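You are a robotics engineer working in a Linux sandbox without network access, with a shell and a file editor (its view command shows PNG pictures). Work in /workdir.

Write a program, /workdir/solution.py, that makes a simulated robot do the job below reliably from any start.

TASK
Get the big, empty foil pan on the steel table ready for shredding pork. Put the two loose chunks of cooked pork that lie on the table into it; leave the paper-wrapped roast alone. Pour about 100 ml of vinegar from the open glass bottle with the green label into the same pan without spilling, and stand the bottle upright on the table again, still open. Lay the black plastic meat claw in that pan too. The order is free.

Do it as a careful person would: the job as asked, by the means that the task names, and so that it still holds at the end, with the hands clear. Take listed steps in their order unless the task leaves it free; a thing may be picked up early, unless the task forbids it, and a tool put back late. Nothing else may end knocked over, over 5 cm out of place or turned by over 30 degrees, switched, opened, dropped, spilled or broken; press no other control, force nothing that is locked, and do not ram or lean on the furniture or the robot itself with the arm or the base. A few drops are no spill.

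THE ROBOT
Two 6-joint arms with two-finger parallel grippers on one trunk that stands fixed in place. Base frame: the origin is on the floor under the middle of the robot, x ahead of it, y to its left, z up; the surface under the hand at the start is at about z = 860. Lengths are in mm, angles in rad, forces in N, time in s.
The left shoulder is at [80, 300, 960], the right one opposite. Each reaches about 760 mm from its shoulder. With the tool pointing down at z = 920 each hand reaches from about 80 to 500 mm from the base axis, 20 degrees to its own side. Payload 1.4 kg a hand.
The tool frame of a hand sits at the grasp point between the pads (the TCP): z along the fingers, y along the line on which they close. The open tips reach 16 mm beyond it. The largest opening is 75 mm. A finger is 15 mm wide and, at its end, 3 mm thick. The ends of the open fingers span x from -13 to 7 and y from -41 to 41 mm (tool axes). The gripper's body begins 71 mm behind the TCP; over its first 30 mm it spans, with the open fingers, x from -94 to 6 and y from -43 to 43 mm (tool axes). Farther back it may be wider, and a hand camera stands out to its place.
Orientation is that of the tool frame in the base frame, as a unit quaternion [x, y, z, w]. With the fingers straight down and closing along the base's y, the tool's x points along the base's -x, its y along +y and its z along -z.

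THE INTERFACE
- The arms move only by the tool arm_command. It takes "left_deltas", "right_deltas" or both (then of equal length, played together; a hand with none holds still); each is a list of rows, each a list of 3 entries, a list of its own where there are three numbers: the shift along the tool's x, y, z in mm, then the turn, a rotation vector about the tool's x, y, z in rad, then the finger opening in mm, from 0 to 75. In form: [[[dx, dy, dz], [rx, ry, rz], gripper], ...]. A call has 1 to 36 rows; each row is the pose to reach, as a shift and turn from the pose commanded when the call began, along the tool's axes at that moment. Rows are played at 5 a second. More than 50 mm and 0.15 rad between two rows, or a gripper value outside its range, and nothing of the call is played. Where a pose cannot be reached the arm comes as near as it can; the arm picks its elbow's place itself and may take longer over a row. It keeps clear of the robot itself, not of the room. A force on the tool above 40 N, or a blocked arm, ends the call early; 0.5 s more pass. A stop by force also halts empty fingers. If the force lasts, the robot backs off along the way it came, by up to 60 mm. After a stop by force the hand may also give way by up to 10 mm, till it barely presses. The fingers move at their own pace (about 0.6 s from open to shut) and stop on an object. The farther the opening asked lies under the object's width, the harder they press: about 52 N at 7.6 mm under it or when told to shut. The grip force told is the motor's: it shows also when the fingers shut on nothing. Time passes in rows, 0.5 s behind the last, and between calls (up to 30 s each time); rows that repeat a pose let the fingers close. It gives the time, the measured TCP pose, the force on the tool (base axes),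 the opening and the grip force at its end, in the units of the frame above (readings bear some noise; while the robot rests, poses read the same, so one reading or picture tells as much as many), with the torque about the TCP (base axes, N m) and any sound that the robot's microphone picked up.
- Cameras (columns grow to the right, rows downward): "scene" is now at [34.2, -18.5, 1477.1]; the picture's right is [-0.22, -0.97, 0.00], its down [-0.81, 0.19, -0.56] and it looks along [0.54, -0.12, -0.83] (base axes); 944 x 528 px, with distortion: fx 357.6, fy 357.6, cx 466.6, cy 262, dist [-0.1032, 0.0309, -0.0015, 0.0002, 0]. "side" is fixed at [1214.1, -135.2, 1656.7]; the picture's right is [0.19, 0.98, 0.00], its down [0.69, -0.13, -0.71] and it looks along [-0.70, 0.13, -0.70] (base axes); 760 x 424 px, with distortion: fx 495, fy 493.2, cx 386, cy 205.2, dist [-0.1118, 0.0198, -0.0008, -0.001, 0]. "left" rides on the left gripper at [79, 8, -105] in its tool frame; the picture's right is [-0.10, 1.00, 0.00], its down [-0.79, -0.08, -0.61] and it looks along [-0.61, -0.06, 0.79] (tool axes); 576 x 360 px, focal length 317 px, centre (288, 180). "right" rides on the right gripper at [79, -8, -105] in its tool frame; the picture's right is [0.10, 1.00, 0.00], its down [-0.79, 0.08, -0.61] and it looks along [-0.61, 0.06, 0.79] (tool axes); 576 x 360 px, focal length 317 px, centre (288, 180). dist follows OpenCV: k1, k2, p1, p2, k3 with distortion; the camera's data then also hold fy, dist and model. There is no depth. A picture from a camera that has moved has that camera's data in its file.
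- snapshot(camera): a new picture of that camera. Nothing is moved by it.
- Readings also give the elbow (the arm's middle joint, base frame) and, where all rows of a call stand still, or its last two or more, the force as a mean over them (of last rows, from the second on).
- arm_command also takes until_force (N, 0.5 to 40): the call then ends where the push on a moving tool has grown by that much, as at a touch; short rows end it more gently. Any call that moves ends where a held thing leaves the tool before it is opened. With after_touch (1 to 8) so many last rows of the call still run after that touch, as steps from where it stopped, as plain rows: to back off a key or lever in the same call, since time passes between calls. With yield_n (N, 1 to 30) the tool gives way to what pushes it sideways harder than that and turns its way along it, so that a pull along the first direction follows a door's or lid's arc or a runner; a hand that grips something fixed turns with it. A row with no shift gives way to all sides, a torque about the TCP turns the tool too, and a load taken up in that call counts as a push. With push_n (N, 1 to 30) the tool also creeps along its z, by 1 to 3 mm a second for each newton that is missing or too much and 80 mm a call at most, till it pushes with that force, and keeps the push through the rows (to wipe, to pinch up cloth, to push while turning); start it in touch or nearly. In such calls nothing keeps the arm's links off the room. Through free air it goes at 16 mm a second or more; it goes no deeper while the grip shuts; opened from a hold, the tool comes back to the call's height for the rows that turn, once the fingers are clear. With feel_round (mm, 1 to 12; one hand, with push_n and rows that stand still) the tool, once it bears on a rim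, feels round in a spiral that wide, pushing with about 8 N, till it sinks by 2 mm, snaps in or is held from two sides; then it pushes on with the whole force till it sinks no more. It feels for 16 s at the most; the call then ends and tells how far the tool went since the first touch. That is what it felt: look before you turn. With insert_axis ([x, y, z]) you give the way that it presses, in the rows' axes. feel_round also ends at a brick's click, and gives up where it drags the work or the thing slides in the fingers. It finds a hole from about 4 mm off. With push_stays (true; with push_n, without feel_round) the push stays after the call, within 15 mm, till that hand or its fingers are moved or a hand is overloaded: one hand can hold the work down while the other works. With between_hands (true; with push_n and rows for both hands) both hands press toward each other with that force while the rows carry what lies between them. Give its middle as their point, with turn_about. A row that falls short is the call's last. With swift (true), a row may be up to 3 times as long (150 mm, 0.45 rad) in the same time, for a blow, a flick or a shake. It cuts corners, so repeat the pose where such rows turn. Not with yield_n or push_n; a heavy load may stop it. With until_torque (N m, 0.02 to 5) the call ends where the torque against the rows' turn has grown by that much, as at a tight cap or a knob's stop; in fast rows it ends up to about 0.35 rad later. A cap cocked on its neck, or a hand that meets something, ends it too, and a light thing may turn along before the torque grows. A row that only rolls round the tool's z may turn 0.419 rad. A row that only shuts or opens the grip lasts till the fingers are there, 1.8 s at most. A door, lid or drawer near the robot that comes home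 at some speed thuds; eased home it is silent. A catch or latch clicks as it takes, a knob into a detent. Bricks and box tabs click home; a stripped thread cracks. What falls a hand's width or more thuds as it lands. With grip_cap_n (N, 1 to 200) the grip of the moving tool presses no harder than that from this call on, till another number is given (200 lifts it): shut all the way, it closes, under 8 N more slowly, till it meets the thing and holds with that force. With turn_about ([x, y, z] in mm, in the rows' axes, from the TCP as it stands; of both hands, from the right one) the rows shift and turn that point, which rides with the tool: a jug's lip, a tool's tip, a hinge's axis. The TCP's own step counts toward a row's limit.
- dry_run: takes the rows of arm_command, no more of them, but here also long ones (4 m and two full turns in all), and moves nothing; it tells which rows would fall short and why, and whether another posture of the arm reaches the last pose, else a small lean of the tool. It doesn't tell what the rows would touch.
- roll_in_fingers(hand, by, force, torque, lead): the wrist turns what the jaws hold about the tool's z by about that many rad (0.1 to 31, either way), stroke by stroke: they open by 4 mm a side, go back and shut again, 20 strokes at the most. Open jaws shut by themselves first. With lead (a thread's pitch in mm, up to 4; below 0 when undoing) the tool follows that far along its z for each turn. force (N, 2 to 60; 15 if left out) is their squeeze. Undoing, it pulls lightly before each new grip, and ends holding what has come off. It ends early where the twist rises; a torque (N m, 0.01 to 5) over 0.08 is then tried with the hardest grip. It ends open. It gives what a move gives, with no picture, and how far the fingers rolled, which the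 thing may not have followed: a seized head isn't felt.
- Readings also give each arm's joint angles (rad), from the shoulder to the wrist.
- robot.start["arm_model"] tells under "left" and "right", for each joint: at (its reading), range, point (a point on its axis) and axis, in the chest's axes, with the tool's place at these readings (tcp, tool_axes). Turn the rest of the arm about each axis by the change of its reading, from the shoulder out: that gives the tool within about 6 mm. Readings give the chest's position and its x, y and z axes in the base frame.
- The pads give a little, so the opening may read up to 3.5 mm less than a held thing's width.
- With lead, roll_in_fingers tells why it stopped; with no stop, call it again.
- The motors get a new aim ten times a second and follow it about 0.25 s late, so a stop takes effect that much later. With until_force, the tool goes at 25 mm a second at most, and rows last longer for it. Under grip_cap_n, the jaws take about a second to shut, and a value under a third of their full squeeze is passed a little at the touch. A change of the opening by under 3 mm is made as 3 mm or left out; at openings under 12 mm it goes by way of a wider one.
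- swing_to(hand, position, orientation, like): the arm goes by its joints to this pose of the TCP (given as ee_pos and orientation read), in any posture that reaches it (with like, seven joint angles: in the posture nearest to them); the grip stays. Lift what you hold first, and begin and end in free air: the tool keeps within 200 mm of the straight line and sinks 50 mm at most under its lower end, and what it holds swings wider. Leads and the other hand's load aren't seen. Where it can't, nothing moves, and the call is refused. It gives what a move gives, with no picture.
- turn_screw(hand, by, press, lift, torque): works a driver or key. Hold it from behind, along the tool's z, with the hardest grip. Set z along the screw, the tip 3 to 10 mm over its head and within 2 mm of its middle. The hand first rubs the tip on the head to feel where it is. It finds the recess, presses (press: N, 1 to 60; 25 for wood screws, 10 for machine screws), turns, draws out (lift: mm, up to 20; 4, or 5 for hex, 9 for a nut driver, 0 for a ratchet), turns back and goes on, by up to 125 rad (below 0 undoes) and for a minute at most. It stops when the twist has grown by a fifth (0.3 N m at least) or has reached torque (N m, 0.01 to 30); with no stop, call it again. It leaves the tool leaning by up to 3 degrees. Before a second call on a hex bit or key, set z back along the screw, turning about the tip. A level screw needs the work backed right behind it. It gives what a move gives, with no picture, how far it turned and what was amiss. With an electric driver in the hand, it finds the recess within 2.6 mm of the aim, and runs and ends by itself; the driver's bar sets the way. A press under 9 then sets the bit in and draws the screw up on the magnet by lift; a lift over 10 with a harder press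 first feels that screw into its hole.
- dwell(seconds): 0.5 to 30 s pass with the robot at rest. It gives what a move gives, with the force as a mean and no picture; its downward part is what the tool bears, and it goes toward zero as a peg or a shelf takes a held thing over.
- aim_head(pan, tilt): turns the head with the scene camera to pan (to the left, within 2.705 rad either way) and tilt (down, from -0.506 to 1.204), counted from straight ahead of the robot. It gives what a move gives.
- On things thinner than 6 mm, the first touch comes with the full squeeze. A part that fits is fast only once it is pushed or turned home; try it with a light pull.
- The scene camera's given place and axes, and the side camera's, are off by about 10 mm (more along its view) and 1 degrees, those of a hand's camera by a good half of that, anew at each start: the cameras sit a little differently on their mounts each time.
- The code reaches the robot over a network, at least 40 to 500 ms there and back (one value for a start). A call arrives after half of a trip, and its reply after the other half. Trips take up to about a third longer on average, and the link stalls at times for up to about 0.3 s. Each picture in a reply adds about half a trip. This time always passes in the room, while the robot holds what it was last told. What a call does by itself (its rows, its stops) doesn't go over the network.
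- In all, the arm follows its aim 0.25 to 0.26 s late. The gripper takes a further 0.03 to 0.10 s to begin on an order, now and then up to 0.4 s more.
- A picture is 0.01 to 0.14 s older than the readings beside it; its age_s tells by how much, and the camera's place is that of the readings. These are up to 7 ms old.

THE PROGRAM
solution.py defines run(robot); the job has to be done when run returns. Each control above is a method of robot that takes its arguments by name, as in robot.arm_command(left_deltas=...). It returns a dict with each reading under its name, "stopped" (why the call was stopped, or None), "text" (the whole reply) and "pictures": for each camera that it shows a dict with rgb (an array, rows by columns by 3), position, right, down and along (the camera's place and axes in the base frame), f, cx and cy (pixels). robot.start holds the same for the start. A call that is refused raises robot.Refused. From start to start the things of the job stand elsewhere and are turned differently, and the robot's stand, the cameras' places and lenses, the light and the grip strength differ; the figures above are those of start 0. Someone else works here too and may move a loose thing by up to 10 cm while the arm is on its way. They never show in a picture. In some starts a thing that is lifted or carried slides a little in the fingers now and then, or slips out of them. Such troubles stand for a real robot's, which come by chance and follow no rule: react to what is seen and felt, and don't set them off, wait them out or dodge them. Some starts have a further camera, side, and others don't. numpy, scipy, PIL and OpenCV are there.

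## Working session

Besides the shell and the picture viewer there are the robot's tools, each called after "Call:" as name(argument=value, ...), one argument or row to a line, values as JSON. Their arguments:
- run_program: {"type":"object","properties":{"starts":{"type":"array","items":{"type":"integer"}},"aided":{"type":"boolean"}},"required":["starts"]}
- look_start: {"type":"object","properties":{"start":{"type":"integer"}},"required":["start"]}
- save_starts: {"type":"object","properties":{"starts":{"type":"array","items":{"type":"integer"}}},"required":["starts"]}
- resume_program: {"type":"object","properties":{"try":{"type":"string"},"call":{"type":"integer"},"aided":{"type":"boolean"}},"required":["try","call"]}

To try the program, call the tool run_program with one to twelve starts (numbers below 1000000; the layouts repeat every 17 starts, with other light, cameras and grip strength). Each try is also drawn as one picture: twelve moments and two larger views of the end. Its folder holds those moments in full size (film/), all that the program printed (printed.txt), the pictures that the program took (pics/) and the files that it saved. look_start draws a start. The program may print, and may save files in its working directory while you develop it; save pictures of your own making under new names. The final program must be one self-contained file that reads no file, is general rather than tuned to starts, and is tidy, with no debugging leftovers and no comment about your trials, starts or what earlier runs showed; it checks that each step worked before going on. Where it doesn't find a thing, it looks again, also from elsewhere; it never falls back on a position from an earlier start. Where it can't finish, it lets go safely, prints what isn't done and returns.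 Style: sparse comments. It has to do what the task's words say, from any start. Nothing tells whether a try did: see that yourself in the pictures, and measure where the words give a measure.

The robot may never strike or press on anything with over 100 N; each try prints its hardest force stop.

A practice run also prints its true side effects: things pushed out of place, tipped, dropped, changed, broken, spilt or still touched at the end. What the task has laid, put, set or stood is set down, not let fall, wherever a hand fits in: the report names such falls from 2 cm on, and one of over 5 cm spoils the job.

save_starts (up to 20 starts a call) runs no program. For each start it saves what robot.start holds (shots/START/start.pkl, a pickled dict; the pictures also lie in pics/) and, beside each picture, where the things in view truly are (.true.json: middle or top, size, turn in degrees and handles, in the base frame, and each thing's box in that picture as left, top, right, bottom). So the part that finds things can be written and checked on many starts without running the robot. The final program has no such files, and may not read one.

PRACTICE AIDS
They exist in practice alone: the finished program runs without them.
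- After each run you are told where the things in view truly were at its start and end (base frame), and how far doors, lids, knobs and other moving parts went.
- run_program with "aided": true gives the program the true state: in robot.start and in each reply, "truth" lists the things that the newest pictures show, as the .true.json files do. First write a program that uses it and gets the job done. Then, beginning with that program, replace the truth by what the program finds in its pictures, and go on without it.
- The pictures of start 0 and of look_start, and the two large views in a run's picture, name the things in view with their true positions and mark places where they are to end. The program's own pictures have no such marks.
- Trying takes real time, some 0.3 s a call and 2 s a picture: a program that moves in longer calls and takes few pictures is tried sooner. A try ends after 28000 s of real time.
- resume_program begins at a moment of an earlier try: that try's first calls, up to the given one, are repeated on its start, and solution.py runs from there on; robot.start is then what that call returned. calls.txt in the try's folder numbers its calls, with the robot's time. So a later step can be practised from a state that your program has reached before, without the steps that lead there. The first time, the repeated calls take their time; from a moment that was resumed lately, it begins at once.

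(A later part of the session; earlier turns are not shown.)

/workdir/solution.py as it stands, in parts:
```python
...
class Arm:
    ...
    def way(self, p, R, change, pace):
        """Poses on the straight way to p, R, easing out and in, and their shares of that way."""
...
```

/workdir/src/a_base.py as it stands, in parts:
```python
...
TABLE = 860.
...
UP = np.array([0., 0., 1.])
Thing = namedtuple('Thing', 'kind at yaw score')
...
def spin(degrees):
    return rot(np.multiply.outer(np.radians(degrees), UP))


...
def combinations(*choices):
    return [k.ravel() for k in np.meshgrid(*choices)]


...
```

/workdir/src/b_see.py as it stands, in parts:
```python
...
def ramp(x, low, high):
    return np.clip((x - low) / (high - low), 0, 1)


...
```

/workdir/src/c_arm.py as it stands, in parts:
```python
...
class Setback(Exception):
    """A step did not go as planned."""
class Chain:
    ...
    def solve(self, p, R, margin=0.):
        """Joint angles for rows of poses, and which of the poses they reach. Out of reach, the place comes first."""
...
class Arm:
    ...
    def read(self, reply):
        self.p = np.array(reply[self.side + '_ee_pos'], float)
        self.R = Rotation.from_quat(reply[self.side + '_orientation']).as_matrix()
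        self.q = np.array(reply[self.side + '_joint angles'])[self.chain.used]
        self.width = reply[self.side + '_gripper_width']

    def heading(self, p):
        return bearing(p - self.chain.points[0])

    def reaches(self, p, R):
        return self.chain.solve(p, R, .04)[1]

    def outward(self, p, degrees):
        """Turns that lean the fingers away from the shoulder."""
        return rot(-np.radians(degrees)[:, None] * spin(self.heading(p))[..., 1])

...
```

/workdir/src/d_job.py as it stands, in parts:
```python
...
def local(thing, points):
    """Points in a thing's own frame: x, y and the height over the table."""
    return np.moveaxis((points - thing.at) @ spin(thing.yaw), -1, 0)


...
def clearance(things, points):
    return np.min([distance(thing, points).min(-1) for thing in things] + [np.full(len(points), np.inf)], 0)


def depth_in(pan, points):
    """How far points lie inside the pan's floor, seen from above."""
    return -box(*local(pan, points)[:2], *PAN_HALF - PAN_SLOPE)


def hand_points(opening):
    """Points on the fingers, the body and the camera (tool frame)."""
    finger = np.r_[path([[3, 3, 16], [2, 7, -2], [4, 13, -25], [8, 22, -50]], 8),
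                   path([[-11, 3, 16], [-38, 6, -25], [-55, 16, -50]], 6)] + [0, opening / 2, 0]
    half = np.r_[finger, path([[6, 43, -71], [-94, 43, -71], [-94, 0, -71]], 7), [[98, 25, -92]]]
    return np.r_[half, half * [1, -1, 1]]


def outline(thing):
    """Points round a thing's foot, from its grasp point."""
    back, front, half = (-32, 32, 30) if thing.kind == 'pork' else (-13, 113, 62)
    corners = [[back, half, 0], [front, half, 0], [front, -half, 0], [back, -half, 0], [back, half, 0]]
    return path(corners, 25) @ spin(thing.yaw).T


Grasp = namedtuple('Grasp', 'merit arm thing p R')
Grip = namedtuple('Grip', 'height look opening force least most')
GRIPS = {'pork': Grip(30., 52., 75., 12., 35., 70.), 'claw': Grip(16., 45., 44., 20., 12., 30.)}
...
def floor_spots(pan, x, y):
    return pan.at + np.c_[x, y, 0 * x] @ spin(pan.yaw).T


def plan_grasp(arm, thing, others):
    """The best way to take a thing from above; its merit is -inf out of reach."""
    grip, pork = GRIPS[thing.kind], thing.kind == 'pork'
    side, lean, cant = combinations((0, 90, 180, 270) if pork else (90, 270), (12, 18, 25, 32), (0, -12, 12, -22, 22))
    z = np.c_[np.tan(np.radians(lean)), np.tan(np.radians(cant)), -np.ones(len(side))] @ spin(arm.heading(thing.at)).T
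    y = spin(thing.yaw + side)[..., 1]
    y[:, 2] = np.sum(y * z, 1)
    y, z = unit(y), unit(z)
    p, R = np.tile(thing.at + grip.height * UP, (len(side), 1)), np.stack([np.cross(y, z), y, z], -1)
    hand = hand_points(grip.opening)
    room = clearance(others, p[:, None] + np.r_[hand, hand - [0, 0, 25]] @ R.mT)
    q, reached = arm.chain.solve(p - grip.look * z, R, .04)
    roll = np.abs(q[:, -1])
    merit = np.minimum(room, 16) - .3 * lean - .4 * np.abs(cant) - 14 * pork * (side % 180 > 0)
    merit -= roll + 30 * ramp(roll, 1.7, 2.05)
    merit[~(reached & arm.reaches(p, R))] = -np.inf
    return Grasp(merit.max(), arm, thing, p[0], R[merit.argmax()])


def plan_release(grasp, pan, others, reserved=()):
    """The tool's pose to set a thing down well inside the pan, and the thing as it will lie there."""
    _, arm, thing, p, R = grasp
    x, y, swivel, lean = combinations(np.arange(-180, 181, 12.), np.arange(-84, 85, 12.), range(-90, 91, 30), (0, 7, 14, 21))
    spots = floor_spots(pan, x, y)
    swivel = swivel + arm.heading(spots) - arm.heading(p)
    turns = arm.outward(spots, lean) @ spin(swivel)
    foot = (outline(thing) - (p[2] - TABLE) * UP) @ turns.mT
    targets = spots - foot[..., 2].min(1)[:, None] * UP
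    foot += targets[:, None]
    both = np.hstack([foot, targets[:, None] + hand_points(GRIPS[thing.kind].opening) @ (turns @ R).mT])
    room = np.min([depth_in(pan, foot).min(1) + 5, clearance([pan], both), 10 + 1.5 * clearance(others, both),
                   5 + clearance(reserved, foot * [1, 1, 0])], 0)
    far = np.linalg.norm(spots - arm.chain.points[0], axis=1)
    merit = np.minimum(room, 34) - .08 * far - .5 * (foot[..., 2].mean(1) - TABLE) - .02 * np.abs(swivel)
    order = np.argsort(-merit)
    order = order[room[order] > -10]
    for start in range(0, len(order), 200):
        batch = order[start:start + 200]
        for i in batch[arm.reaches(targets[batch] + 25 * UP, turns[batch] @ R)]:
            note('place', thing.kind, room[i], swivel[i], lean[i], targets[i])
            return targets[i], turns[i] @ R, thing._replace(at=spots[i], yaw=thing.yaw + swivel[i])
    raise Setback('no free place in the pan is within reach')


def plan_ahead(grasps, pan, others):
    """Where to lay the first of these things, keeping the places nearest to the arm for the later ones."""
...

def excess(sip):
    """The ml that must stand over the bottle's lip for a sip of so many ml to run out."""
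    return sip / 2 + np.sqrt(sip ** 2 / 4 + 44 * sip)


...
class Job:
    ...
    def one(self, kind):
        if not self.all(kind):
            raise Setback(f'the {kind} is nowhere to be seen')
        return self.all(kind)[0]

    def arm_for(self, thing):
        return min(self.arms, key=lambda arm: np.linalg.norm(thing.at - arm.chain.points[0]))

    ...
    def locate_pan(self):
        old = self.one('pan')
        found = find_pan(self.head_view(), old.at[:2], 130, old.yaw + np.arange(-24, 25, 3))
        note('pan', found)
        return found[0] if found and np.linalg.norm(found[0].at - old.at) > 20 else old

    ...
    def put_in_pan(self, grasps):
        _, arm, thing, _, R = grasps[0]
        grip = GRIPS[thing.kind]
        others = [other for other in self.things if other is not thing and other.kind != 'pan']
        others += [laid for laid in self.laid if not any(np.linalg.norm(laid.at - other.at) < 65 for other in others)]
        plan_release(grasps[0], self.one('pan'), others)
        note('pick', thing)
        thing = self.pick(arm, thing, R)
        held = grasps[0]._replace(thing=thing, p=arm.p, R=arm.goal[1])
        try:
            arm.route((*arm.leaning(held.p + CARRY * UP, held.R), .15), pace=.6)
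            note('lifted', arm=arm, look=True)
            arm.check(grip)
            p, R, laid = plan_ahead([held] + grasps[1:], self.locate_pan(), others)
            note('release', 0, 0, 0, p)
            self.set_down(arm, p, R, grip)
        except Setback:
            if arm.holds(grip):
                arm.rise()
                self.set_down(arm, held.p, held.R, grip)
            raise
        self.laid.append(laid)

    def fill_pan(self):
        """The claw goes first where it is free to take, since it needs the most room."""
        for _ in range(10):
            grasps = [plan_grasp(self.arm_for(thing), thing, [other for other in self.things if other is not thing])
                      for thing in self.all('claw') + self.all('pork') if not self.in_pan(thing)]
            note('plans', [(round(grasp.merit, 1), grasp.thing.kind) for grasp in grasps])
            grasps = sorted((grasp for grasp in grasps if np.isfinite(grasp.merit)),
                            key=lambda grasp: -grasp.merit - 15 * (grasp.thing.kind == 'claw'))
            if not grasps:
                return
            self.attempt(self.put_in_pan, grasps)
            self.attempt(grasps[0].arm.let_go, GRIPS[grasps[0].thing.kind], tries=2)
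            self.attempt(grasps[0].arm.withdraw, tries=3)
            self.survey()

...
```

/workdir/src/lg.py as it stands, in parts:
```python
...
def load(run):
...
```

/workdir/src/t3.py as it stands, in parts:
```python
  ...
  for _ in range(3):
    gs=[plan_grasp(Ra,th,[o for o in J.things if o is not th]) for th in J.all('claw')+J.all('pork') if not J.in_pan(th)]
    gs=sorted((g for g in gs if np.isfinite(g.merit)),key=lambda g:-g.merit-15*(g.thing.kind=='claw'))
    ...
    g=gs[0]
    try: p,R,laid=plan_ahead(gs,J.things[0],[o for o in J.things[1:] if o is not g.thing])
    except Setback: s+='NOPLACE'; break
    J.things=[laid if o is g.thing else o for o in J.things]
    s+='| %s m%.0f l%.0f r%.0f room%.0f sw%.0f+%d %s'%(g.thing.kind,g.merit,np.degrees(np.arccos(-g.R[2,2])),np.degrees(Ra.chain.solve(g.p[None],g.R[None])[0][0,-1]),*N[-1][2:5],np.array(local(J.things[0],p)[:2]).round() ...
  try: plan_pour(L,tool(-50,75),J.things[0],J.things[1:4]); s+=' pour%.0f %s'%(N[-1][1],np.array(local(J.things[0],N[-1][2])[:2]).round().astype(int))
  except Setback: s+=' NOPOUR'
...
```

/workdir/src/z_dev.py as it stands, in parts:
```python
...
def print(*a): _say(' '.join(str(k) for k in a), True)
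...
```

```bash
cd /workdir/src && cat b_see.py; cat z_dev.py; cat lg.py; python t3.py 0
```

```text
# ---------------------------------------------------------------- seeing

# Outline of an open finger as the hand camera sees it (tool frame).
FINGER = np.array([[-60, 37.5, -58], [-38, 37.5, -25], [-10.7, 37.5, 16], [3.5, 37.5, 16], [3.5, 40, 16],
                   [2, 44, -2], [4, 50, -25], [8, 59, -48], [8, 70, -66]])


def blur(img, sigma):
    return cv2.GaussianBlur(img, (0, 0), sigma)


def ramp(x, low, high):
    return np.clip((x - low) / (high - low), 0, 1)


def sample(img, uv):
    grid = np.ascontiguousarray(uv.reshape(-1, uv.shape[-2], 2), np.float32)
    out = cv2.remap(img, grid, None, cv2.INTER_LINEAR, borderMode=cv2.BORDER_REPLICATE)
    return out.reshape(uv.shape[:-1] + img.shape[2:])


class View:
    """A picture with its camera and its colour cues."""

    def __init__(self, picture):
        self.pos = np.array(picture['position'], float)
        self.axes = np.array([picture['right'], picture['down'], picture['along']], float)
        self.focal = np.array([picture['f'], picture.get('fy', picture['f'])])
        self.centre = np.array([picture['cx'], picture['cy']])
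        self.dist = np.array(picture.get('dist', np.zeros(5)), float)
        rgb = blur(np.asarray(picture['rgb'], np.float32), .6) + 8
        plain = rgb[(rgb.min(2) > 60) & (rgb.max(2) < 245)]
        if len(plain):
            rgb /= np.median(plain / plain.mean(1, keepdims=True), 0)
            rgb *= 140 / np.median(plain)
        self.log = np.log(rgb)
        r, g, b = np.moveaxis(self.log, 2, 0)
        self.grey = (r + g + b) / 3
        self.green = ramp(np.minimum(g - r, 2 * (g - b)), .08, .3)
        self.brown = ramp(r - b, .1, .22) * ramp(g - b, .01, .05) * ramp(r - g, .03, .08)
        self.free = np.ones(r.shape, np.float32)
        self.free[[0, -1]] = self.free[:, [0, -1]] = 0

    def pixels(self, points):
        c = (np.asarray(points, float) - self.pos) @ self.axes.T
        x, y = np.moveaxis(c[..., :2] / np.maximum(c[..., 2:], 1), -1, 0)
        r = np.minimum(x * x + y * y, 4)
        k1, k2, p1, p2, k3 = self.dist
        return np.stack([x * k + 2 * p1 * x * y + p2 * (r + 2 * x * x),
                         y * k + 2 * p2 * x * y + p1 * (r + 2 * y * y)], -1) * self.focal + self.centre

    def hide_fingers(self, p, R, opening):
        hidden = np.zeros(self.free.shape, np.uint8)
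        bases = []
        for sign in (1, -1):
            uv = self.pixels(p + (FINGER + [0, opening / 2 - 37.5, 0]) * [1, sign, 1] @ R.T)
            cv2.fillPoly(hidden, [np.r_[uv, [uv[-1] + [0, 300], uv[0] + [0, 300]]].astype(np.int32)], 1)
            bases.append(uv[-2, 1])
        hidden[int(max(bases)):] = 1
        self.free[cv2.dilate(hidden, np.ones((7, 7), np.uint8)) > 0] = 0


def camera_shift(view, grey, p, R):
    """Where a hand camera sits on its mount (tool frame), from the outline of the open fingers."""
    outline = path(FINGER[1:7], 50)

    def score(shift):
        total = 0
        for sign in (1, -1):
            uv = view.pixels(p + (outline * [1, sign, 1] - shift[:, None]) @ R.T)
            step = np.gradient(uv, axis=1)
            normal = sign * step[..., ::-1] * [1, -1] / np.linalg.norm(step, axis=-1, keepdims=True)
            for k in (1.5, 5):
                total += np.clip(sample(grey, uv + k * normal) - sample(grey, uv - k * normal), -.5, .5).mean(1)
        return total / 2

    shift, fit = climb(score, [0, 0, 0], [6, 6, 6], 12)
    return shift if fit > .6 else np.zeros(3)


def crust_shape(x, y):
    return box(x, y, 21, 25, 6) < 0


def claw_shape(x, y):
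    """The origin is in the middle of the handle bar, and the tines point along x."""
    loop = (np.abs(box(x - 50, y, 50, 49, 17)) < 11) & (x < 48)
    tines = (x > 50) & (np.abs(y) < 55) & (np.abs(y % 18.4 - 9.2) < np.minimum(6, (111 - x) / 5))
    return loop | tines | (box(x - 47, y, 7, 53) < 0)


class Chart:
    """A picture laid out on level planes over a patch of the table."""

    def __init__(self, view, centre, reach, margin, res):
        self.view, self.res, self.pad = view, res, int(margin / res)
        self.grid = np.stack(np.meshgrid(*[c + res * np.arange(-n, n + 1) for c, n in zip(
            centre, (np.ones(2) * reach / res).astype(int) + self.pad)], indexing='ij'), -1)
        self.spots = self.grid[self.pad:-self.pad, self.pad:-self.pad]
        self.local = np.stack(np.meshgrid(*[res * np.arange(-self.pad, self.pad + 1)] * 2, indexing='ij'), -1)

    def layer(self, img, height):
        uv = self.view.pixels(np.dstack([self.grid, np.full(self.grid.shape[:2], TABLE + height)]))
        return sample(img, uv), sample(self.view.free, uv)

    def share(self, img, height, radius):
        """The mean of a cue over a disc round each spot."""
        values, free = self.layer(img, height)
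        disc = (np.linalg.norm(self.local, axis=2) < radius).astype(np.float32)
        return cv2.matchTemplate(values * free, disc / disc.sum(), cv2.TM_CCORR)

    def match(self, img, height, shape, yaws, width, contrast):
        """How well a shape that is lower in img than its surroundings fits at each spot, and at which yaw."""
        values, free = self.layer(img, height)
        sigma = width / self.res
        around = blur(values * free, sigma) / (blur(free, sigma) + 1e-4)
        edges = np.tanh((around - values) / contrast) * free
        scores = []
        for yaw in yaws:
            mask = shape(*np.moveaxis(self.local @ spin(yaw)[:2, :2], 2, 0)).astype(np.float32)
            template = mask - blur(mask, sigma)
            scores.append(cv2.matchTemplate(edges, template / np.abs(template).sum(), cv2.TM_CCORR))
        return np.max(scores, 0), np.asarray(yaws, float)[np.argmax(scores, 0)]

    def peaks(self, kind, score, yaw, least, apart):
        found, score = [], score.copy()
        while score.max() > least and len(found) < 4:
            i = np.unravel_index(score.argmax(), score.shape)
            found.append(Thing(kind, np.r_[self.spots[i], TABLE], yaw[i], float(score[i])))
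            score[np.linalg.norm(self.spots - self.spots[i], axis=2) < apart] = -1
        return found


def find_pan(view, centre, reach, yaws=range(-90, 90, 4)):
    crinkle = np.log(blur(np.abs(view.grey - blur(view.grey, 1.5)), 2) + .004)
    calm = np.percentile(crinkle, 20)
    plain = cv2.dilate(np.maximum(ramp(view.grey, 4.7, 4.3), ramp(np.ptp(view.log, axis=2), .15, .3)),
                       np.ones((7, 7), np.uint8))
    foil = ramp(crinkle - calm, .2, .8) * (1 - plain)
    chart = Chart(view, centre, reach, 380, 5)
    values, free = chart.layer(foil, PAN_HEIGHT)
    scores = []
    for yaw in yaws:
        d = box(*np.moveaxis(chart.local @ spin(yaw)[:2, :2], 2, 0), *PAN_HALF + 5, 40)
        inside, outside = (d < 0) & (d > -70), (d > 0) & (d < 50)
        template = (inside / inside.sum() - outside / outside.sum()).astype(np.float32)
        scores.append(cv2.matchTemplate(values * free, template, cv2.TM_CCORR))
    found = chart.peaks('pan', np.max(scores, 0), np.asarray(yaws)[np.argmax(scores, 0)], .3, 300)
    return [fit_rim(view, pan) for pan in found[:1]]


def fit_rim(view, pan):
    """Refine the pan's place on its bright rim, whose apparent size may be a little off."""
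    t = np.linspace(-.8, .8, 25)
    edge = np.r_[np.c_[t, 0 * t + 1], np.c_[t, 0 * t - 1], np.c_[0 * t + 1, t], np.c_[0 * t - 1, t]]
    normal = np.trunc(edge)

    def score(X):
        def grey(out):
            flat = edge * PAN_HALF * (1 + X[:, None, 3:]) + out * normal
            points = np.pad(flat, ((0, 0), (0, 0), (0, 1))) @ spin(pan.yaw + X[:, 2]).mT
            return sample(view.grey, view.pixels(points + pan.at + PAN_HEIGHT * UP + X[:, None, :3] * [1, 1, 0]))
        rim = (grey(-3) + grey(-7)) / 2
        ridge = sum(np.clip(rim - grey(out), -.15, .25).mean(1) for out in (5, 12, -18))
        return ridge - 6 * np.sum(X[:, 3:] ** 2, 1)

    X = climb(score, np.zeros(5), [15, 10, 2, .04, .025], 12, 1200)[0]
    return pan._replace(at=pan.at + X[:3] * [1, 1, 0], yaw=pan.yaw + X[2])


def find_pork(view, centre, reach, res=2.5):
    chart = Chart(view, centre, reach, 100, res)
    crust, yaw = chart.match(view.log[..., 0] + .4 * blur(view.brown, 2), PORK_HEIGHT - 3, crust_shape,
                             range(-90, 90, 6), 10, .25)
    meat = ramp(chart.share(view.brown, 20, 32), .05, .25) * ramp(chart.share(view.brown, 20, 100), .4, .25)
    return chart.peaks('pork', crust * meat, yaw, .2, 45)


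def find_claw(view, centre, reach, res=3., yaws=range(-180, 180, 6)):
    chart = Chart(view, centre, reach, 140, res)
    return chart.peaks('claw', *chart.match(view.grey, CLAW_BAR + 2, claw_shape, yaws, 10, .2), .2, 100)


def find_bottle(view, centre, reach):
    chart = Chart(view, centre, reach, 80, 3)
    label = np.min([chart.share(view.green, height, 30) for height in (35, 70, 105)], 0)
    ring = chart.share(view.green, BOTTLE_RING, 20)
    halo = chart.share(view.green, BOTTLE_RING, 75) * (75 / 20) ** 2 - ring
    score = ramp(label, 0, .25) * (.3 + ramp(ring, 0, .4)) * ramp(halo, .8, .3)
    return chart.peaks('bottle', score, 0 * score, .35, 100)


def flanks(view, spine, axis, radii):
    """Pixels at multiples of the bottle's outline round these points, by multiple, side and point."""
    width = np.cross(axis, spine - view.pos)
    width /= np.sqrt(np.maximum(np.sum(width ** 2, 2, keepdims=True) / BOTTLE_RADIUS ** 2 - 1, .1))
    return view.pixels(spine + np.multiply.outer(np.outer(radii, [1, -1]), width))


def flank_fit(view, spine, axis):
    """How well the outline lies on outermost edges. The pale label stands out less than the dark vinegar."""
    uv = flanks(view, spine, axis, (.96, .98, .992, 1.04, 1.02, 1.008, 1.07, 1.1, 1.14))
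    inner, outer, beyond = np.split(sample(view.grey, uv), 3)
    free = sample(view.free, uv[6])

    def edge(step):
        return np.maximum(*[(np.tanh(step / contrast) * free).mean((0, 3)) for contrast in (.15, -.7)]).mean(0)

    return edge(inner - outer) - .6 * edge(outer[1] - beyond)


def fit_bottle(view, guess, reach):
    """The bottle's foot and axis from its two sides and its label's upper edge, as a hand camera sees them."""
    ahead = unit((guess - view.pos) * [1, 1, 0])
    across = np.cross(UP, ahead)
    heights = np.linspace(35, 95, 12)[:, None]
    turns = np.linspace(0, 2 * np.pi, 48, endpoint=False)[:, None]
    hoop = BOTTLE_RADIUS * (np.sin(turns) * across + np.cos(turns) * ahead)
    usual = np.median(view.grey[view.free > 0])
    body = np.max([ramp(np.ptp(view.log, axis=2), .2, .35), ramp(usual - view.grey, .45, .8),
                   ramp(view.grey - usual, .15, .3)], 0)
    ring = blur(view.green, 2.5)

    def pose(X):
        axis = UP + X[:, 2:3] * across + X[:, 3:4] * ahead
        return (guess + X[:, :1] * across + X[:, 1:2] * ahead + 70 * (UP - axis) + X[:, 4:] * axis)[:, None], axis[:, None]

    def score(X):
        foot, axis = pose(X)
        spine = foot + (heights - X[:, None, 4:]) * axis
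        inner, outer = np.split(flanks(view, spine, axis, (.92, .85, .7, .4, 1., 1.08, 1.25, 1.55)), 2)
        total = ((sample(body, inner) - sample(body, outer)) * sample(view.free, outer)).mean((0, 1, 3))
        total += flank_fit(view, spine, axis)
        total += .5 * sample(ring, view.pixels(foot + BOTTLE_RING * axis + .42 * hoop)).mean(1)
        for band in (2, -2, 6, -6, 14, -14):
            edge = view.pixels(foot + (LABEL_TOP - band) * axis + hoop[13:36])
            total += np.sign(band) * sample(view.green, edge).mean(1) / 6
        return total - 2 * X[:, 3] ** 2 - np.sum((X[:, [1, 4]] / (45 + 2 * reach)) ** 2, 1)

    fits = [climb(score, [side, 0, 0, 0, 0], [12, 15, .06, .06, 15], 14) for side in np.arange(-reach, reach + 1, 20)]
    best, fit = max(fits, key=lambda f: f[1])
    foot, axis = pose(best[None])
    return foot[0, 0], unit(axis[0, 0]), fit


def gauge(view, p, R, depth):
    """On the upright bottle in the fingers: how far ahead of the TCP it is now, and how high over the TCP
    the label and the vinegar end (nan where unseen)."""
    across = R[:, 1]
    up = unit(UP - across * across[2])
    ahead = np.cross(across, up)
    heights = np.linspace(-57, -5, 30)[:, None]

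    def pose(X):
        return (p + X[:, :1] * across + X[:, 1:2] * ahead)[:, None], (up + X[:, 2:3] * across + X[:, 3:] * ahead)[:, None]

    def score(X):
        centre, axis = pose(X)
        return flank_fit(view, centre + heights * axis, axis) - np.sum(((X - [0, depth, 0, 0]) / [4, 45, .15, .2]) ** 2, 1)

    best, fit = max((climb(score, [0, depth + k, 0, 0], [1, 3, .015, .02]) for k in (-12, -6, 0, 6)), key=lambda f: f[1])
    centre, axis = [k[0, 0] for k in pose(best[None])]
    rise, turns = np.arange(-75, 60, .25), np.radians(np.arange(-66, 67, 2))[:, None]
    wall = BOTTLE_RADIUS * (np.sin(turns) * across - np.cos(turns) * ahead)

    def upper_edge(cue, hoop, least):
        values = sample(cue, view.pixels(centre + rise[:, None, None] * axis + hoop)) - .5
        kernel = np.r_[np.linspace(0, 1, 24), 0, np.linspace(-1, 0, 24)][:, None] / 12
        step = ramp(cv2.filter2D(values, -1, kernel), .5, 1).mean(1)
        note('gauge', best, fit, rise[step.argmax()], step.max())
        return rise[step.argmax()] if fit > .2 and step.max() > least else np.nan

    red = view.log[..., 0] - view.log[..., 1]
    label = np.maximum(view.green, ramp(-red, .08, .18) * ramp(view.grey, 3.9, 3.5))
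    return (best[1], upper_edge(label, wall - np.outer(wall @ axis, axis), .03),
            upper_edge(ramp(red, .04, .12), wall - np.outer(wall @ UP, axis), .06))


def centre_pork(view, pork):
    """A top that slopes away looks short, so go by the crust's near edge."""
    axes = spin(pork.yaw + 90 * np.round((bearing(pork.at - view.pos) - pork.yaw) / 90))
    x = np.arange(-42, 6, .5)
    grid = np.stack(np.meshgrid(x, np.arange(-18, 19, 3.), [PORK_HEIGHT - 3]), -1)[:, :, 0]
    red = blur(sample(view.log[..., 0], view.pixels(pork.at + grid @ axes.T)), 3).mean(0)
    return pork._replace(at=pork.at + axes[:, 0] * np.clip(x[np.diff(red).argmin()] + PORK_HALF, 0, 15))


import pickle as _pk
np.set_printoptions(precision=2, suppress=True, linewidth=200)
_LOG = []
_R = [None]
class _Spy:
    def __init__(s, r): s.r = r; s.start = r.start; s.Refused = r.Refused; s.last = r.start; s.n = 0; s.truth = r.start.get('truth')
    def __getattr__(s, k):
        def f(**a):
            out = getattr(s.r, k)(**a); s.n += 1
            if k == 'snapshot':
                s.truth = out.get('truth', s.truth)
                _LOG.append(dict(tag='pic', cam=a['camera'], n=s.n, truth=out.get('truth'), pic={q: v for q, v in out['pictures'][a['camera']].items() if q != 'rgb'}))
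            else:
                s.last = out
                odd = [l for l in out['text'].split('\n') if l and not l.startswith(('time', 'left', 'right', 'chest', 'head pan', 'stops so far', 'stopped in'))]
                if out['stopped'] or odd: _say('#%d TEXT %s %s' % (s.n, out['stopped'], odd), bool(odd))
            return out
        return f
_F = open('notes.txt', 'w')
_print = print
def _say(s, loud=False):
    _F.write(s + '\n'); _F.flush()
    if loud: _print(s[:300])
def print(*a): _say(' '.join(str(k) for k in a), True)
def _fmt(x):
    if isinstance(x, Thing): return '%s(%.0f,%.0f y%.0f s%.2f)' % (x.kind, x.at[0], x.at[1], x.yaw, x.score)
    if isinstance(x, (list, tuple)): return '[' + ' '.join(_fmt(k) for k in x) + ']'
    if isinstance(x, (float, np.floating)): return '%.3f' % x
    return str(x)
def note(tag, *a, arm=None, look=False, head=False):
    r = _R[0]
    if look and _PICS: r.snapshot(camera=arm.side)
    if head and _PICS: r.snapshot(camera='scene')
    s = '#%d t%.0f %s %s' % (r.n, r.last['time'], tag, ' '.join(_fmt(x) for x in a))
    d = dict(tag=tag, a=[tuple(x) if isinstance(x, Thing) else x for x in a if not isinstance(x, list)], n=r.n, last={k: v for k, v in r.last.items() if k not in ('pictures', 'arm_model')})
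    if arm:
        s += ' | p%s e%s r%s w%.1f f%.0f load%.3f' % (arm.p.round(1), (arm.p - arm.goal[0]).round(1), np.degrees(rotvec(arm.R @ arm.goal[1].T)).round(1), arm.width, r.last[arm.side + '_finger_force'], arm.load)
        d.update(p=arm.p, R=arm.R, q=arm.q, goal=arm.goal, sent=arm.sent, mount=arm.mount, load=arm.load, soft=arm.softness(), side=arm.side, width=arm.width)
    _say(s); _LOG.append(d)
_run = run
def run(robot):
    _R[0] = _Spy(robot)
    try: _run(_R[0])
    finally: _pk.dump(_LOG, open('log.pkl', 'wb'))
# dev helper: load a run's log with pictures
import pickle,glob,numpy as np
from PIL import Image
for f in ('a_base.py','b_see.py','c_arm.py','d_job.py'): exec(open('/workdir/src/'+f).read())
np.set_printoptions(precision=2, suppress=True, linewidth=200)
def load(run):
    L=pickle.load(open(run+'/log.pkl','rb'))
    files=[f for f in sorted(glob.glob(run+'/pics/*.png'),key=lambda f:int(f.split('/')[-1].split('_')[0])) if not f.split('/')[-1].startswith('000')]
    pics=[d for d in L if d['tag']=='pic']
    assert len(files)==len(pics),(len(files),len(pics))
    for d,f in zip(pics,files): d['file']=f
    last=None
    for d in L:
        if d['tag']=='pic': last=d
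        else: d['shot']=last
    return L
def view_of(d):
    s=d['shot']; v=View(dict(s['pic'],rgb=np.array(Image.open(s['file']).convert('RGB'))))
    v.rgb=np.array(Image.open(s['file']).convert('RGB'))
    if s['cam']!='scene': v.pos+=d['R']@d['mount']; v.hide_fingers(d['p'],d['R'],d['width'])
    return v
def true(d,name): return [t for t in d['shot']['truth'] or [] if name in t['name']]
0 [0 0] | claw m11 l12 r80 room16 sw-5+0 [-72 -24]| pork m12 l12 r6 room26 sw93+14 [-156   48]| pork m12 l12 r-11 room30 sw103+0 [-144  -36] pour90 [80 40] 1.5s
100 [0 0] | claw m11 l12 r91 room15 sw24+14 [-84 -12]| pork m12 l12 r3 room18 sw13+21 [-168   24]| pork m12 l12 r19 room26 sw-72+14 [-144  -48] pour97 [100   0] 2.1s
-100 [0 0] | claw m11 l12 r70 room29 sw-4+7 [-12 -12]| pork m12 l12 r-8 room34 sw5+14 [-84  48]| pork m12 l12 r-24 room37 sw75+0 [-132  -36] pour90 [-60 -20] 1.4s
0 [-19   9] | claw m11 l12 r75 room16 sw-4+0 [-72 -24]| pork m12 l12 r6 room31 sw92+14 [-144   48]| pork m12 l12 r-9 room31 sw104+0 [-144  -36] pour92 [100  40] 1.4s
100 [9 8] | claw m11 l12 r89 room-1 sw23+0 [-144  -60]| pork m12 l12 r8 room-5 sw33+7 [-180  -84]| pork m12 l12 r20 room13 sw-4+21 [-168   48] pour97 [20  0] 2.9s
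100 [-9 -1] | claw m11 l12 r90 room19 sw23+14 [-72 -12]| pork m12 l12 r4 room21 sw14+21 [-168   48]| pork m9 l18 r15 room28 sw-72+14 [-144  -36] pour97 [100 -20] 1.5s
100 [ 5 -8] | claw m11 l12 r88 room12 sw25+14 [-84 -12]| pork m12 l12 r5 room16 sw13+21 [-168   24]| pork m12 l12 r13 room20 sw-11+7 [-156  -60] pour95 [80  0] 1.9s
-100 [17 14] | claw m11 l12 r73 room31 sw-3+0 [-60 -12]| pork m12 l12 r-10 room31 sw97+14 [-144   48]| pork m12 l12 r-16 room35 sw104+0 [-132  -36] pour69 [-60 -20] 1.4s
0 [-2 15] pork[ 70. -27.] | claw m11 l12 r85 room-3 sw85+0 [-156  -84]| pork m12 l12 r8 room19 sw114+21 [-156   60]| pork m12 l12 r12 room40 sw19+21 [-48 -36] pour97 [ 40 -20] 1.7s
0 [ 6 21] pork[ 74. -25.] | pork m12 l12 r-8 room-5 sw10+0 [-180  -72]| pork m12 l12 r-13 room23 sw62+7 [-156    0]| claw m11 l12 r83 room35 sw-6+14 [-48 -12] pour79 [80 40] 1.9s
100 [0 1] pork[94.  9.] | claw m6 l17 r-86 room-1 sw-3+0 [-180  -48]| pork m12 l12 r20 room-8 sw76+21 [-180  -84]| pork m12 l12 r-22 room20 sw72+21 [-144   48] pour97 [-20  20] 3.3s
100 [ 23 -18] claw[ 31. -92.] | claw m9 l18 r-80 room36 sw59+21 [-24 -36]| pork m12 l12 r-3 room19 sw13+21 [-168   48]| pork m7 l17 r9 room34 sw-71+7 [-132  -24] pour81 [-60  40] 1.7s
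100 [ 2 -3] claw[90.  9.] | claw m0 l33 r85 room33 sw-5+0 [-60  12]| pork m12 l12 r-0 room22 sw103+21 [-156   48]| pork m7 l17 r20 room30 sw-73+0 [-132  -36] pour96 [100   0] 1.7s
-100 [ 21 -22] pork[-65. -27.] | claw m9 l18 r69 room41 sw-3+0 [-48   0]| pork m12 l12 r-18 room25 sw30+0 [-144   48]| pork m7 l17 r-8 room35 sw-63+0 [-132  -36] pour75 [-60  20] 1.4s
-100 [ 19 -14] pan[-18.  74.] | claw m9 l18 r69 room34 sw2+21 [24  0]| pork m12 l12 r-7 room34 sw-49+21 [-84  36]| pork m12 l12 r-25 room33 sw84+0 [-144  -36] pour94 [-40 -40] 1.4s
```

```bash
cd /workdir/src && cat > t15.py <<'EOF'
exec(open('lg.py').read())
import time,sys
S=pickle.load(open('../shots/0/start.pkl','rb'))
def note(*a,**k): pass
class Rb: start=S
J=Job(Rb); L,arm=J.arms
dy=float(sys.argv[1])
T=lambda k,x,y,a,d=dy:Thing(k,np.array([x,y+d,860.]),a,1)
J.things=[T('pan',630,-10,0),T('pork',436,-260,0),T('pork',432,-380,0),T('claw',585,-273,8),T('bottle',550,280,0)]
pan=J.things[0]
for thing in J.things[3],J.things[1]:
    g=plan_grasp(arm,thing,[o for o in J.things if o is not thing]); p,R=g.p,g.R
    t=time.time()
    x, y, swivel, lean = combinations(np.arange(-180, 61, 12.), np.arange(-84, 85, 12.), range(-90, 91, 30), (0, 7, 14, 21))
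    spots = floor_spots(pan, x, y)
    swivel = swivel + arm.heading(spots) - arm.heading(p)
    turns = arm.outward(spots, lean) @ spin(swivel)
    foot = (outline(thing) - (p[2] - TABLE) * UP) @ turns.mT
    targets = spots - foot[..., 2].min(1)[:, None] * UP
    foot += targets[:, None]
    both = np.hstack([foot, targets[:, None] + hand_points(GRIPS[thing.kind].opening) @ (turns @ R).mT])
    room=np.minimum(depth_in(pan, foot).min(1) + 5, clearance([pan], both))
    print(time.time()-t); ok=arm.reaches(targets+25*UP,turns@R); print(time.time()-t)
    for yy in np.arange(84,-85,-12.):
        s=''
        for xx in np.arange(-180,61,12.):
            m=(x==xx)&(y==yy)&ok
            if m.any():
                i=np.flatnonzero(m)[np.argmax((np.minimum(room,34)-.3*lean)[m])]; s+='%4.0f/%d'%(room[i],lean[i]//7)
            else: s+='     .'
        print('%4d'%yy,s)
EOF
python t15.py 0; python t15.py 100
```

```text
0.06763601303100586
0.823920726776123
  84  -54/0 -53/0 -51/0 -50/0 -49/1 -48/1 -47/1 -45/2 -44/2 -43/2 -40/3 -39/3 -38/3     .     .     .     .     .     .     .     .
  72  -40/0 -39/0 -38/0 -37/0 -36/1 -35/1 -33/1 -32/1 -31/2 -29/2 -28/2 -26/3 -25/3 -24/3     .     .     .     .     .     .     .
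  60  -27/0 -26/0 -24/0 -23/0 -22/0 -21/1 -20/1 -19/1 -17/2 -16/2 -15/2 -12/3 -11/3 -10/3     .     .     .     .     .     .     .
  48  -13/0 -12/0 -11/0  -9/0  -8/0  -7/0  -6/1  -5/1  -5/1  -2/2  -1/2   0/2   3/3   4/3   5/3     .     .     .     .     .     .
  36   -4/0   2/2   3/2   4/2   5/2   7/2   8/2   9/2  10/2  11/2  13/2  14/2  15/2  17/3  18/3     .     .     .     .     .     .
  24    3/1  11/1  17/2  18/2  19/2  21/2  22/2  23/2  24/2  25/2  26/2  27/2  28/2  31/3  32/3  33/3     .     .     .     .     .
  12    4/0  14/0  26/1  32/2  33/2  34/2  36/2  33/1  34/1  35/1  36/1  41/2  42/2  42/2  45/3  45/3  45/3     .     .     .     .
   0    5/0  18/0  29/0  39/1  32/0  33/0  34/0  36/0  37/0  48/1  48/1  48/1  48/2  49/2  43/3  43/3  44/3     .     .     .     .
 -12    6/0  19/0  31/0  35/0  35/0  35/0  35/0  35/0  35/0  36/1  36/1  36/1  37/2  38/2  38/2  32/3  33/3  33/3     .     .     .
 -24    7/0  19/0  23/0  23/0  23/0  23/0  31/2  32/3  33/3  33/3  25/1  25/1  25/1  26/2  26/2  21/3  21/3  22/3     .     .     .
 -36    7/0  11/0  11/0  13/0  16/0  24/1  36/2  42/2  45/3  44/3  20/2  22/3  22/3  22/3  14/2  14/2  10/3  11/3     .     .     .
 -48   -1/0  -1/0   1/0   9/2  16/0  27/1  35/2  39/2  38/3  39/3  39/3  16/2  16/3  16/3   2/2   2/2  -1/3  -0/3   0/3     .     .
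 -60   -5/0  -4/0  -2/0   7/1  16/1  27/1  27/2  27/2  27/2  27/3  27/3  11/3  11/3  11/3  11/3  -4/2  -5/2  -4/3  -5/3     .     .
 -72   -5/0  -4/0  -3/0  10/2  16/1  16/1  16/1  16/2  16/2  15/3  16/3  16/3   2/2   1/3   1/3  -7/2  -6/3  -6/3 -19/3 -19/3     .
 -84   -8/3  -5/0  -2/0   2/0   3/0   4/1   4/1   4/2   4/2   4/2   4/3   4/3  -5/2  -4/3  -4/3  -4/3 -18/3 -18/3 -19/3 -33/3     .
0.0360715389251709
0.7794554233551025
  84   -1/2  -0/2  -1/2  -2/3  -2/3  -2/3  -3/3     .     .     .     .     .     .     .     .     .     .     .     .     .     .
  72   10/3  11/2  11/2  10/3  10/3   9/3   9/3     .     .     .     .     .     .     .     .     .     .     .     .     .     .
  60   10/3  22/3  21/2  21/2  21/3  21/3  21/3  20/3     .     .     .     .     .     .     .     .     .     .     .     .     .
  48   11/3  22/3  26/2  32/2  32/2  33/3  33/3  33/3  32/3     .     .     .     .     .     .     .     .     .     .     .     .
  36   10/3  22/3  26/2  38/2  36/2  37/2  40/3  40/3  40/3  43/3     .     .     .     .     .     .     .     .     .     .     .
  24   10/3  22/3  26/2  38/2  42/2  43/2  49/2  52/3  53/3  52/3     .     .     .     .     .     .     .     .     .     .     .
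  12   10/3  22/3  26/2  36/1  42/2  44/2  57/2  36/2  64/3  63/3  61/3     .     .     .     .     .     .     .     .     .     .
   0   10/3  21/3  26/2  36/1  41/1  46/2  59/2  60/2  56/3  56/3  57/3     .     .     .     .     .     .     .     .     .     .
 -12    9/3  21/3  24/1  33/2  41/1  47/2  58/2  58/2  58/2  45/3  45/3  46/3     .     .     .     .     .     .     .     .     .
 -24    9/3  21/3  24/1  33/0  42/1  46/1  49/2  49/2  49/2  45/3  45/3  45/3     .     .     .     .     .     .     .     .     .
 -36    9/3  21/3  24/1  32/0  35/1  35/1  35/1  37/2  37/2  37/2  39/3  39/3  39/3     .     .     .     .     .     .     .     .
 -48    8/3  20/3  24/1  29/0  28/0  28/1  28/1  32/1  34/2  34/2  36/3  36/3  36/3     .     .     .     .     .     .     .     .
 -60    8/3  20/3  20/1  20/1  20/1  20/1  20/1  22/2  24/3  24/3  24/3  24/3  24/3  24/3     .     .     .     .     .     .     .
 -72    8/3  13/2  17/3  16/3  16/3  16/3  16/3  15/3  15/3  15/3  15/3  14/3  14/3  12/3     .     .     .     .     .     .     .
 -84    0/2   4/3   4/3   4/3   4/3   3/3   3/3   3/3   3/3   2/3   2/3   2/3   2/3   2/3  -0/3     .     .     .     .     .     .
0.03859138488769531
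0.7959342002868652
  84  -82/2 -80/3 -79/3 -79/3 -78/3     .     .     .     .     .     .     .     .     .     .     .     .     .     .     .     .
  72  -70/2 -69/2 -67/3 -66/3 -66/3 -65/3     .     .     .     .     .     .     .     .     .     .     .     .     .     .     .
  60  -57/2 -57/2 -56/2 -54/3 -53/3 -53/3 -52/3     .     .     .     .     .     .     .     .     .     .     .     .     .     .
  48  -45/1 -44/2 -44/2 -43/2 -41/3 -40/3 -39/3 -39/3     .     .     .     .     .     .     .     .     .     .     .     .     .
  36  -33/1 -32/1 -31/2 -30/2 -30/2 -27/3 -27/3 -26/3 -25/3     .     .     .     .     .     .     .     .     .     .     .     .
  24  -20/1 -19/1 -19/1 -18/2 -17/2 -16/2 -14/3 -13/3 -13/3 -12/3     .     .     .     .     .     .     .     .     .     .     .
  12   -7/1  -7/1  -6/1  -5/1  -4/2  -3/2  -3/2  -0/3   0/3   1/3     .     .     .     .     .     .     .     .     .     .     .
   0   -4/0  -0/3   7/2   8/2   9/2   9/2  10/2  11/2  13/3  14/3  15/3     .     .     .     .     .     .     .     .     .     .
 -12   -4/0  -4/0  11/2  18/2  18/2  16/1  18/2  18/2  18/2  11/3  11/3  11/3     .     .     .     .     .     .     .     .     .
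 -24   -5/0  -5/0   9/1  13/1  19/2  19/2  21/3  21/3  21/3   6/2  -1/3  -1/3  -0/3     .     .     .     .     .     .     .     .
 -36   -3/1  -3/1   8/0   9/0  18/2  22/3  17/2  13/3  12/3  12/3  -3/3  -3/3  -3/3     .     .     .     .     .     .     .     .
 -48   -2/1  -2/1  -3/0   7/1   9/3  21/3   4/2   4/2  -2/2  -1/2  -1/2  -2/3  -2/3  -2/3     .     .     .     .     .     .     .
 -60   -4/0  -3/0  -3/0   9/2   8/3  20/3  23/3  -1/1  -1/1  -3/2  -3/2  -3/2  -4/3  -4/3  -4/3     .     .     .     .     .     .
 -72   -5/0  -4/0  -3/0   9/2  13/2  11/3  12/3  12/3  -4/2  -5/2  -6/2  -4/3  -5/3  -5/3  -5/3     .     .     .     .     .     .
 -84  -10/3  -5/0  -4/0   1/2   1/2   1/2  -4/1   0/3  -2/2  -3/2  -4/3  -3/3 -18/2 -17/3 -17/3 -18/3     .     .     .     .     .
0.03485274314880371
0.756136417388916
  84      .     .     .     .     .     .     .     .     .     .     .     .     .     .     .     .     .     .     .     .     .
  72   -3/3     .     .     .     .     .     .     .     .     .     .     .     .     .     .     .     .     .     .     .     .
  60    7/3  19/3     .     .     .     .     .     .     .     .     .     .     .     .     .     .     .     .     .     .     .
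  48    7/3  19/3  21/3     .     .     .     .     .     .     .     .     .     .     .     .     .     .     .     .     .     .
  36    7/3  19/3  21/3  29/3     .     .     .     .     .     .     .     .     .     .     .     .     .     .     .     .     .
  24    7/3  19/3  21/3  28/3  40/3     .     .     .     .     .     .     .     .     .     .     .     .     .     .     .     .
  12    7/3  18/3  21/3  28/3  40/3  15/3     .     .     .     .     .     .     .     .     .     .     .     .     .     .     .
   0    6/3  18/3  24/3  28/3  40/3  52/3  24/3     .     .     .     .     .     .     .     .     .     .     .     .     .     .
 -12    6/3  18/3  21/2  32/2  40/3  41/3  41/3  37/3     .     .     .     .     .     .     .     .     .     .     .     .     .
 -24    6/3  18/3  20/2  32/2  44/2  29/3  30/3  38/3     .     .     .     .     .     .     .     .     .     .     .     .     .
 -36    6/3  18/3  20/2  32/2  39/2  29/3  29/3  34/3  34/3     .     .     .     .     .     .     .     .     .     .     .     .
 -48    6/3  18/3  24/2  27/2  28/2  28/2  29/3  29/3  29/3  23/3     .     .     .     .     .     .     .     .     .     .     .
 -60    6/3  17/3  19/1  19/1  19/3  19/3  18/2  19/3  19/3  19/3     .     .     .     .     .     .     .     .     .     .     .
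 -72    5/3  14/3  16/3  15/3  15/3  15/3  14/3  14/3  12/3  11/3  11/3     .     .     .     .     .     .     .     .     .     .
 -84   -4/0   3/3   3/3   3/3   3/3   2/3   2/3   2/3   2/3  -1/3  -1/3  -3/3     .     .     .     .     .     .     .     .     .
```

```bash
cd /workdir/src && cp d_job.py ../dev/d_job_v4.py && python - <<'EOF'
s=open('d_job.py').read()
a=s.index('def plan_release('); b=s.index('def excess(')
new='''def squeeze(room):
    """The cost of passing something with so little room."""
    return np.maximum(36 - room, 0) ** 2 / 30


def releases(grasp, pan, others):
    """For each place in the pan, the best way within reach to set the thing down there."""
    _, arm, thing, p, R = grasp
    x, y, swivel, lean = combinations(np.arange(-180, 121, 12.), np.arange(-84, 85, 12.), range(-90, 91, 22), (0, 7, 14, 21))
    spots = floor_spots(pan, x, y)
    swivel = swivel + arm.heading(spots) - arm.heading(p)
    turns = arm.outward(spots, lean) @ spin(swivel)
    foot = (outline(thing) - (p[2] - TABLE) * UP) @ turns.mT
    targets = spots - foot[..., 2].min(1)[:, None] * UP
    foot += targets[:, None]
    both = np.hstack([foot, targets[:, None] + hand_points(GRIPS[thing.kind].opening) @ (turns @ R).mT])
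    cost = squeeze(np.minimum(depth_in(pan, foot).min(1) + 5, clearance([pan], both))) + squeeze(5 + clearance(others, both))
    cost += .6 * (foot[..., 2].mean(1) - TABLE) + .02 * np.abs(swivel) + .02 * np.linalg.norm(spots - arm.chain.points[0], axis=1)
    order = np.argsort(cost)
    order = order[cost[order] < 90]
    order = order[arm.reaches(targets[order] + 25 * UP, turns[order] @ R)] if len(order) else order
    return [Release(cost[i], targets[i], turns[i] @ R, thing._replace(at=spots[i], yaw=thing.yaw + swivel[i]), both[i])
            for i in order[np.sort(np.unique(spots[order], axis=0, return_index=True)[1])][:150]]


def plan_release(grasps, pan, others):
    """How to set down the first of these things so that the later ones find room too."""
    options = [releases(grasp, pan, others) for grasp in grasps[:3]]
    if not options[0]:
        raise Setback('no free place in the pan is within reach')
    options = [ways for ways in options if ways]
    index = np.ix_(*[range(len(ways)) for ways in options])
    total = sum(np.array([way.cost for way in ways])[i] for ways, i in zip(options, index))
    for later in range(len(options)):
        points = np.array([way.points for way in options[later]])
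        for first in range(later):
            room = np.array([clearance([way.laid], points) for way in options[first]])
            total = total + squeeze(5 + room)[index[first], index[later]]
    note('place', total.min(), [o[i].laid for o, i in zip(options, np.unravel_index(total.argmin(), total.shape))])
    return options[0][np.unravel_index(total.argmin(), total.shape)[0]]


'''
s=s[:a]+new+s[b:]
s=s.replace("Grip = namedtuple(","Release = namedtuple('Release', 'cost p R laid points')\nGrip = namedtuple(",1)
s=s.replace('''def plan_grasp(arm, thing, others):
    """The best way to take a thing from above; its merit is -inf out of reach."""''','''def plan_grasp(arm, thing, pan, others):
    """The best way to take a thing from above, leaning more for a far pan. Its merit is -inf out of reach."""''')
s=s.replace("merit = np.minimum(room, 16) - .3 * lean - .4","wanted = 12 + 13 * ramp(np.linalg.norm(pan.at - arm.chain.points[0]), 620, 690)\n    merit = np.minimum(room, 16) - .3 * np.abs(lean - wanted) - .4")
s=s.replace("        plan_release(grasps[0], self.one('pan'), others)\n","        plan_release(grasps[:1], self.one('pan'), others)\n")
s=s.replace("p, R, laid = plan_ahead([held] + grasps[1:], self.locate_pan(), others)","_, p, R, laid, _ = plan_release([held] + grasps[1:], self.locate_pan(), others)")
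s=s.replace("""            grasps = [plan_grasp(self.arm_for(thing), thing, [other for other in self.things if other is not thing])
""","""            grasps = [plan_grasp(self.arm_for(thing), thing, self.one('pan'), self.besides(thing))
""")
s=s.replace("""    def arm_for(self""","""    def besides(self, thing):
        return [other for other in self.things if other is not thing]

    def arm_for(self""")
s=s.replace("others = [other for other in self.things if other is not thing and other.kind != 'pan']","others = [other for other in self.besides(thing) if other.kind != 'pan']")
open('d_job.py','w').write(s)
t=open('t3.py').read()
t=t.replace("plan_grasp(Ra,th,[o","plan_grasp(Ra,th,J.things[0],[o").replace("p,R,laid=plan_ahead(gs,","_,p,R,laid,pts=plan_release(gs,")
a=t.index("    J.things=[laid"); b=t.index("  try: plan_pour")
t=t[:a]+"""    oth=[o for o in J.things[1:] if o is not g.thing]; pan=J.things[0]
    J.things=[laid if o is g.thing else o for o in J.things]
    s+='| %s m%.0f l%.0f r%.0f wall%.0f oth%.0f h%.0f %s'%(g.thing.kind,g.merit,np.degrees(np.arccos(-g.R[2,2])),np.degrees(Ra.chain.solve(g.p[None],g.R[None])[0][0,-1]),min(depth_in(pan,pts[:25]).min()+5,clearance([pan],pts[None])[0]),min(99,clearance(oth,pts[None])[0]),pts[:25,2].mean()-860,np.array(local(J.things[0],p)[:2]).round().astype(int))
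"""+t[b:]
open('t3.py','w').write(t)
EOF
python t3.py 0
```

```text
0 [0 0] | claw m14 l18 r80 wall35 oth99 h0 [-60 -12]| pork m15 l18 r6 wall26 oth47 h10 [-156  -48]| pork m15 l18 r-11 wall32 oth23 h5 [-144   48] pour85 [80 40] 5.3s
100 [0 0] | claw m14 l25 r90 wall16 oth99 h16 [-24   0]| pork m16 l25 r3 wall28 oth60 h10 [-156   48]| pork m16 l25 r20 wall35 oth24 h8 [-96 -36] pour83 [120  40] 5.5s
-100 [0 0] | claw m15 l12 r70 wall35 oth99 h0 [-48 -12]| pork m16 l12 r-8 wall30 oth30 h0 [-120  -48]| pork m16 l12 r-24 wall33 oth25 h0 [-144   36] pour73 [-60   0] 6.1s
0 [-19   9] | claw m14 l12 r75 wall36 oth99 h9 [-48 -12]| pork m15 l12 r6 wall34 oth50 h0 [-144  -36]| pork m15 l12 r-9 wall31 oth26 h5 [-144   48] pour91 [100  40] 5.8s
100 [9 8] | claw m14 l25 r88 wall37 oth99 h10 [-60   0]| pork m16 l25 r8 wall26 oth36 h10 [-156   48]| pork m16 l25 r22 wall26 oth24 h10 [-156  -48] pour90 [100  40] 6.1s
100 [-9 -1] | claw m14 l25 r89 wall35 oth99 h0 [-72 -12]| pork m16 l25 r5 wall26 oth33 h10 [-156   48]| pork m15 l25 r15 wall28 oth23 h10 [-156  -48] pour97 [100 -20] 6.1s
100 [ 5 -8] | claw m14 l25 r88 wall30 oth99 h0 [-72 -12]| pork m16 l25 r5 wall27 oth27 h10 [-156   48]| pork m16 l25 r14 wall26 oth24 h5 [-156  -48] pour95 [80 20] 6.0s
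-100 [17 14] | claw m15 l12 r73 wall36 oth99 h9 [-48 -12]| pork m16 l12 r-10 wall27 oth32 h0 [-120  -48]| pork m15 l12 r-16 wall33 oth24 h0 [-144   36] pour75 [-60 -20] 5.4s
0 [-2 15] pork[ 70. -27.] | claw m14 l18 r85 wall42 oth99 h10 [-36   0]| pork m16 l18 r9 wall26 oth31 h0 [-108  -48]| pork m15 l18 r13 wall38 oth29 h10 [-144   36] pour79 [-60   0] 5.4s
0 [ 6 21] pork[ 74. -25.] | pork m16 l18 r-8 wall22 oth99 h10 [-156  -60]| pork m15 l18 r-13 wall34 oth39 h10 [-144   48]| claw m14 l18 r83 wall35 oth27 h10 [-36 -12] pour79 [-60   0] 6.0s
100 [0 1] pork[94.  9.] | claw m10 l27 r-86 wall31 oth99 h10 [-84  12]| pork m16 l25 r21 wall20 oth25 h15 [-168   60]| pork m16 l25 r-23 wall26 oth29 h9 [-156  -48] pour97 [100 -20] 5.2s
100 [ 23 -18] claw[ 31. -92.] | claw m15 l25 r-80 wall26 oth99 h16 [-48   0]| pork m16 l25 r-3 wall27 oth41 h10 [-156   48]| pork m14 l25 r12 wall27 oth28 h9 [-132  -48] pour85 [100  40] 5.0s
100 [ 2 -3] claw[90.  9.] | claw m8 l33 r85 wall32 oth99 h10 [-12  12]| pork m16 l25 r-0 wall27 oth90 h10 [-156   48]| pork m13 l32 r26 wall29 oth26 h0 [-84 -36] pour91 [-60  40] 4.9s
-100 [ 21 -22] pork[-65. -27.] | claw m12 l18 r69 wall35 oth99 h0 [-60 -12]| pork m16 l12 r-18 wall29 oth36 h0 [-144   48]| pork m11 l17 r-8 wall31 oth29 h5 [-144  -48] pour68 [-60  40] 4.7s
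-100 [ 19 -14] pan[-18.  74.] | claw m13 l18 r69 wall24 oth99 h0 [-48 -24]| pork m16 l12 r-7 wall32 oth38 h0 [-144  -36]| pork m15 l12 r-25 wall30 oth25 h5 [-144   48] pour75 [-60 -40] 4.6s
```

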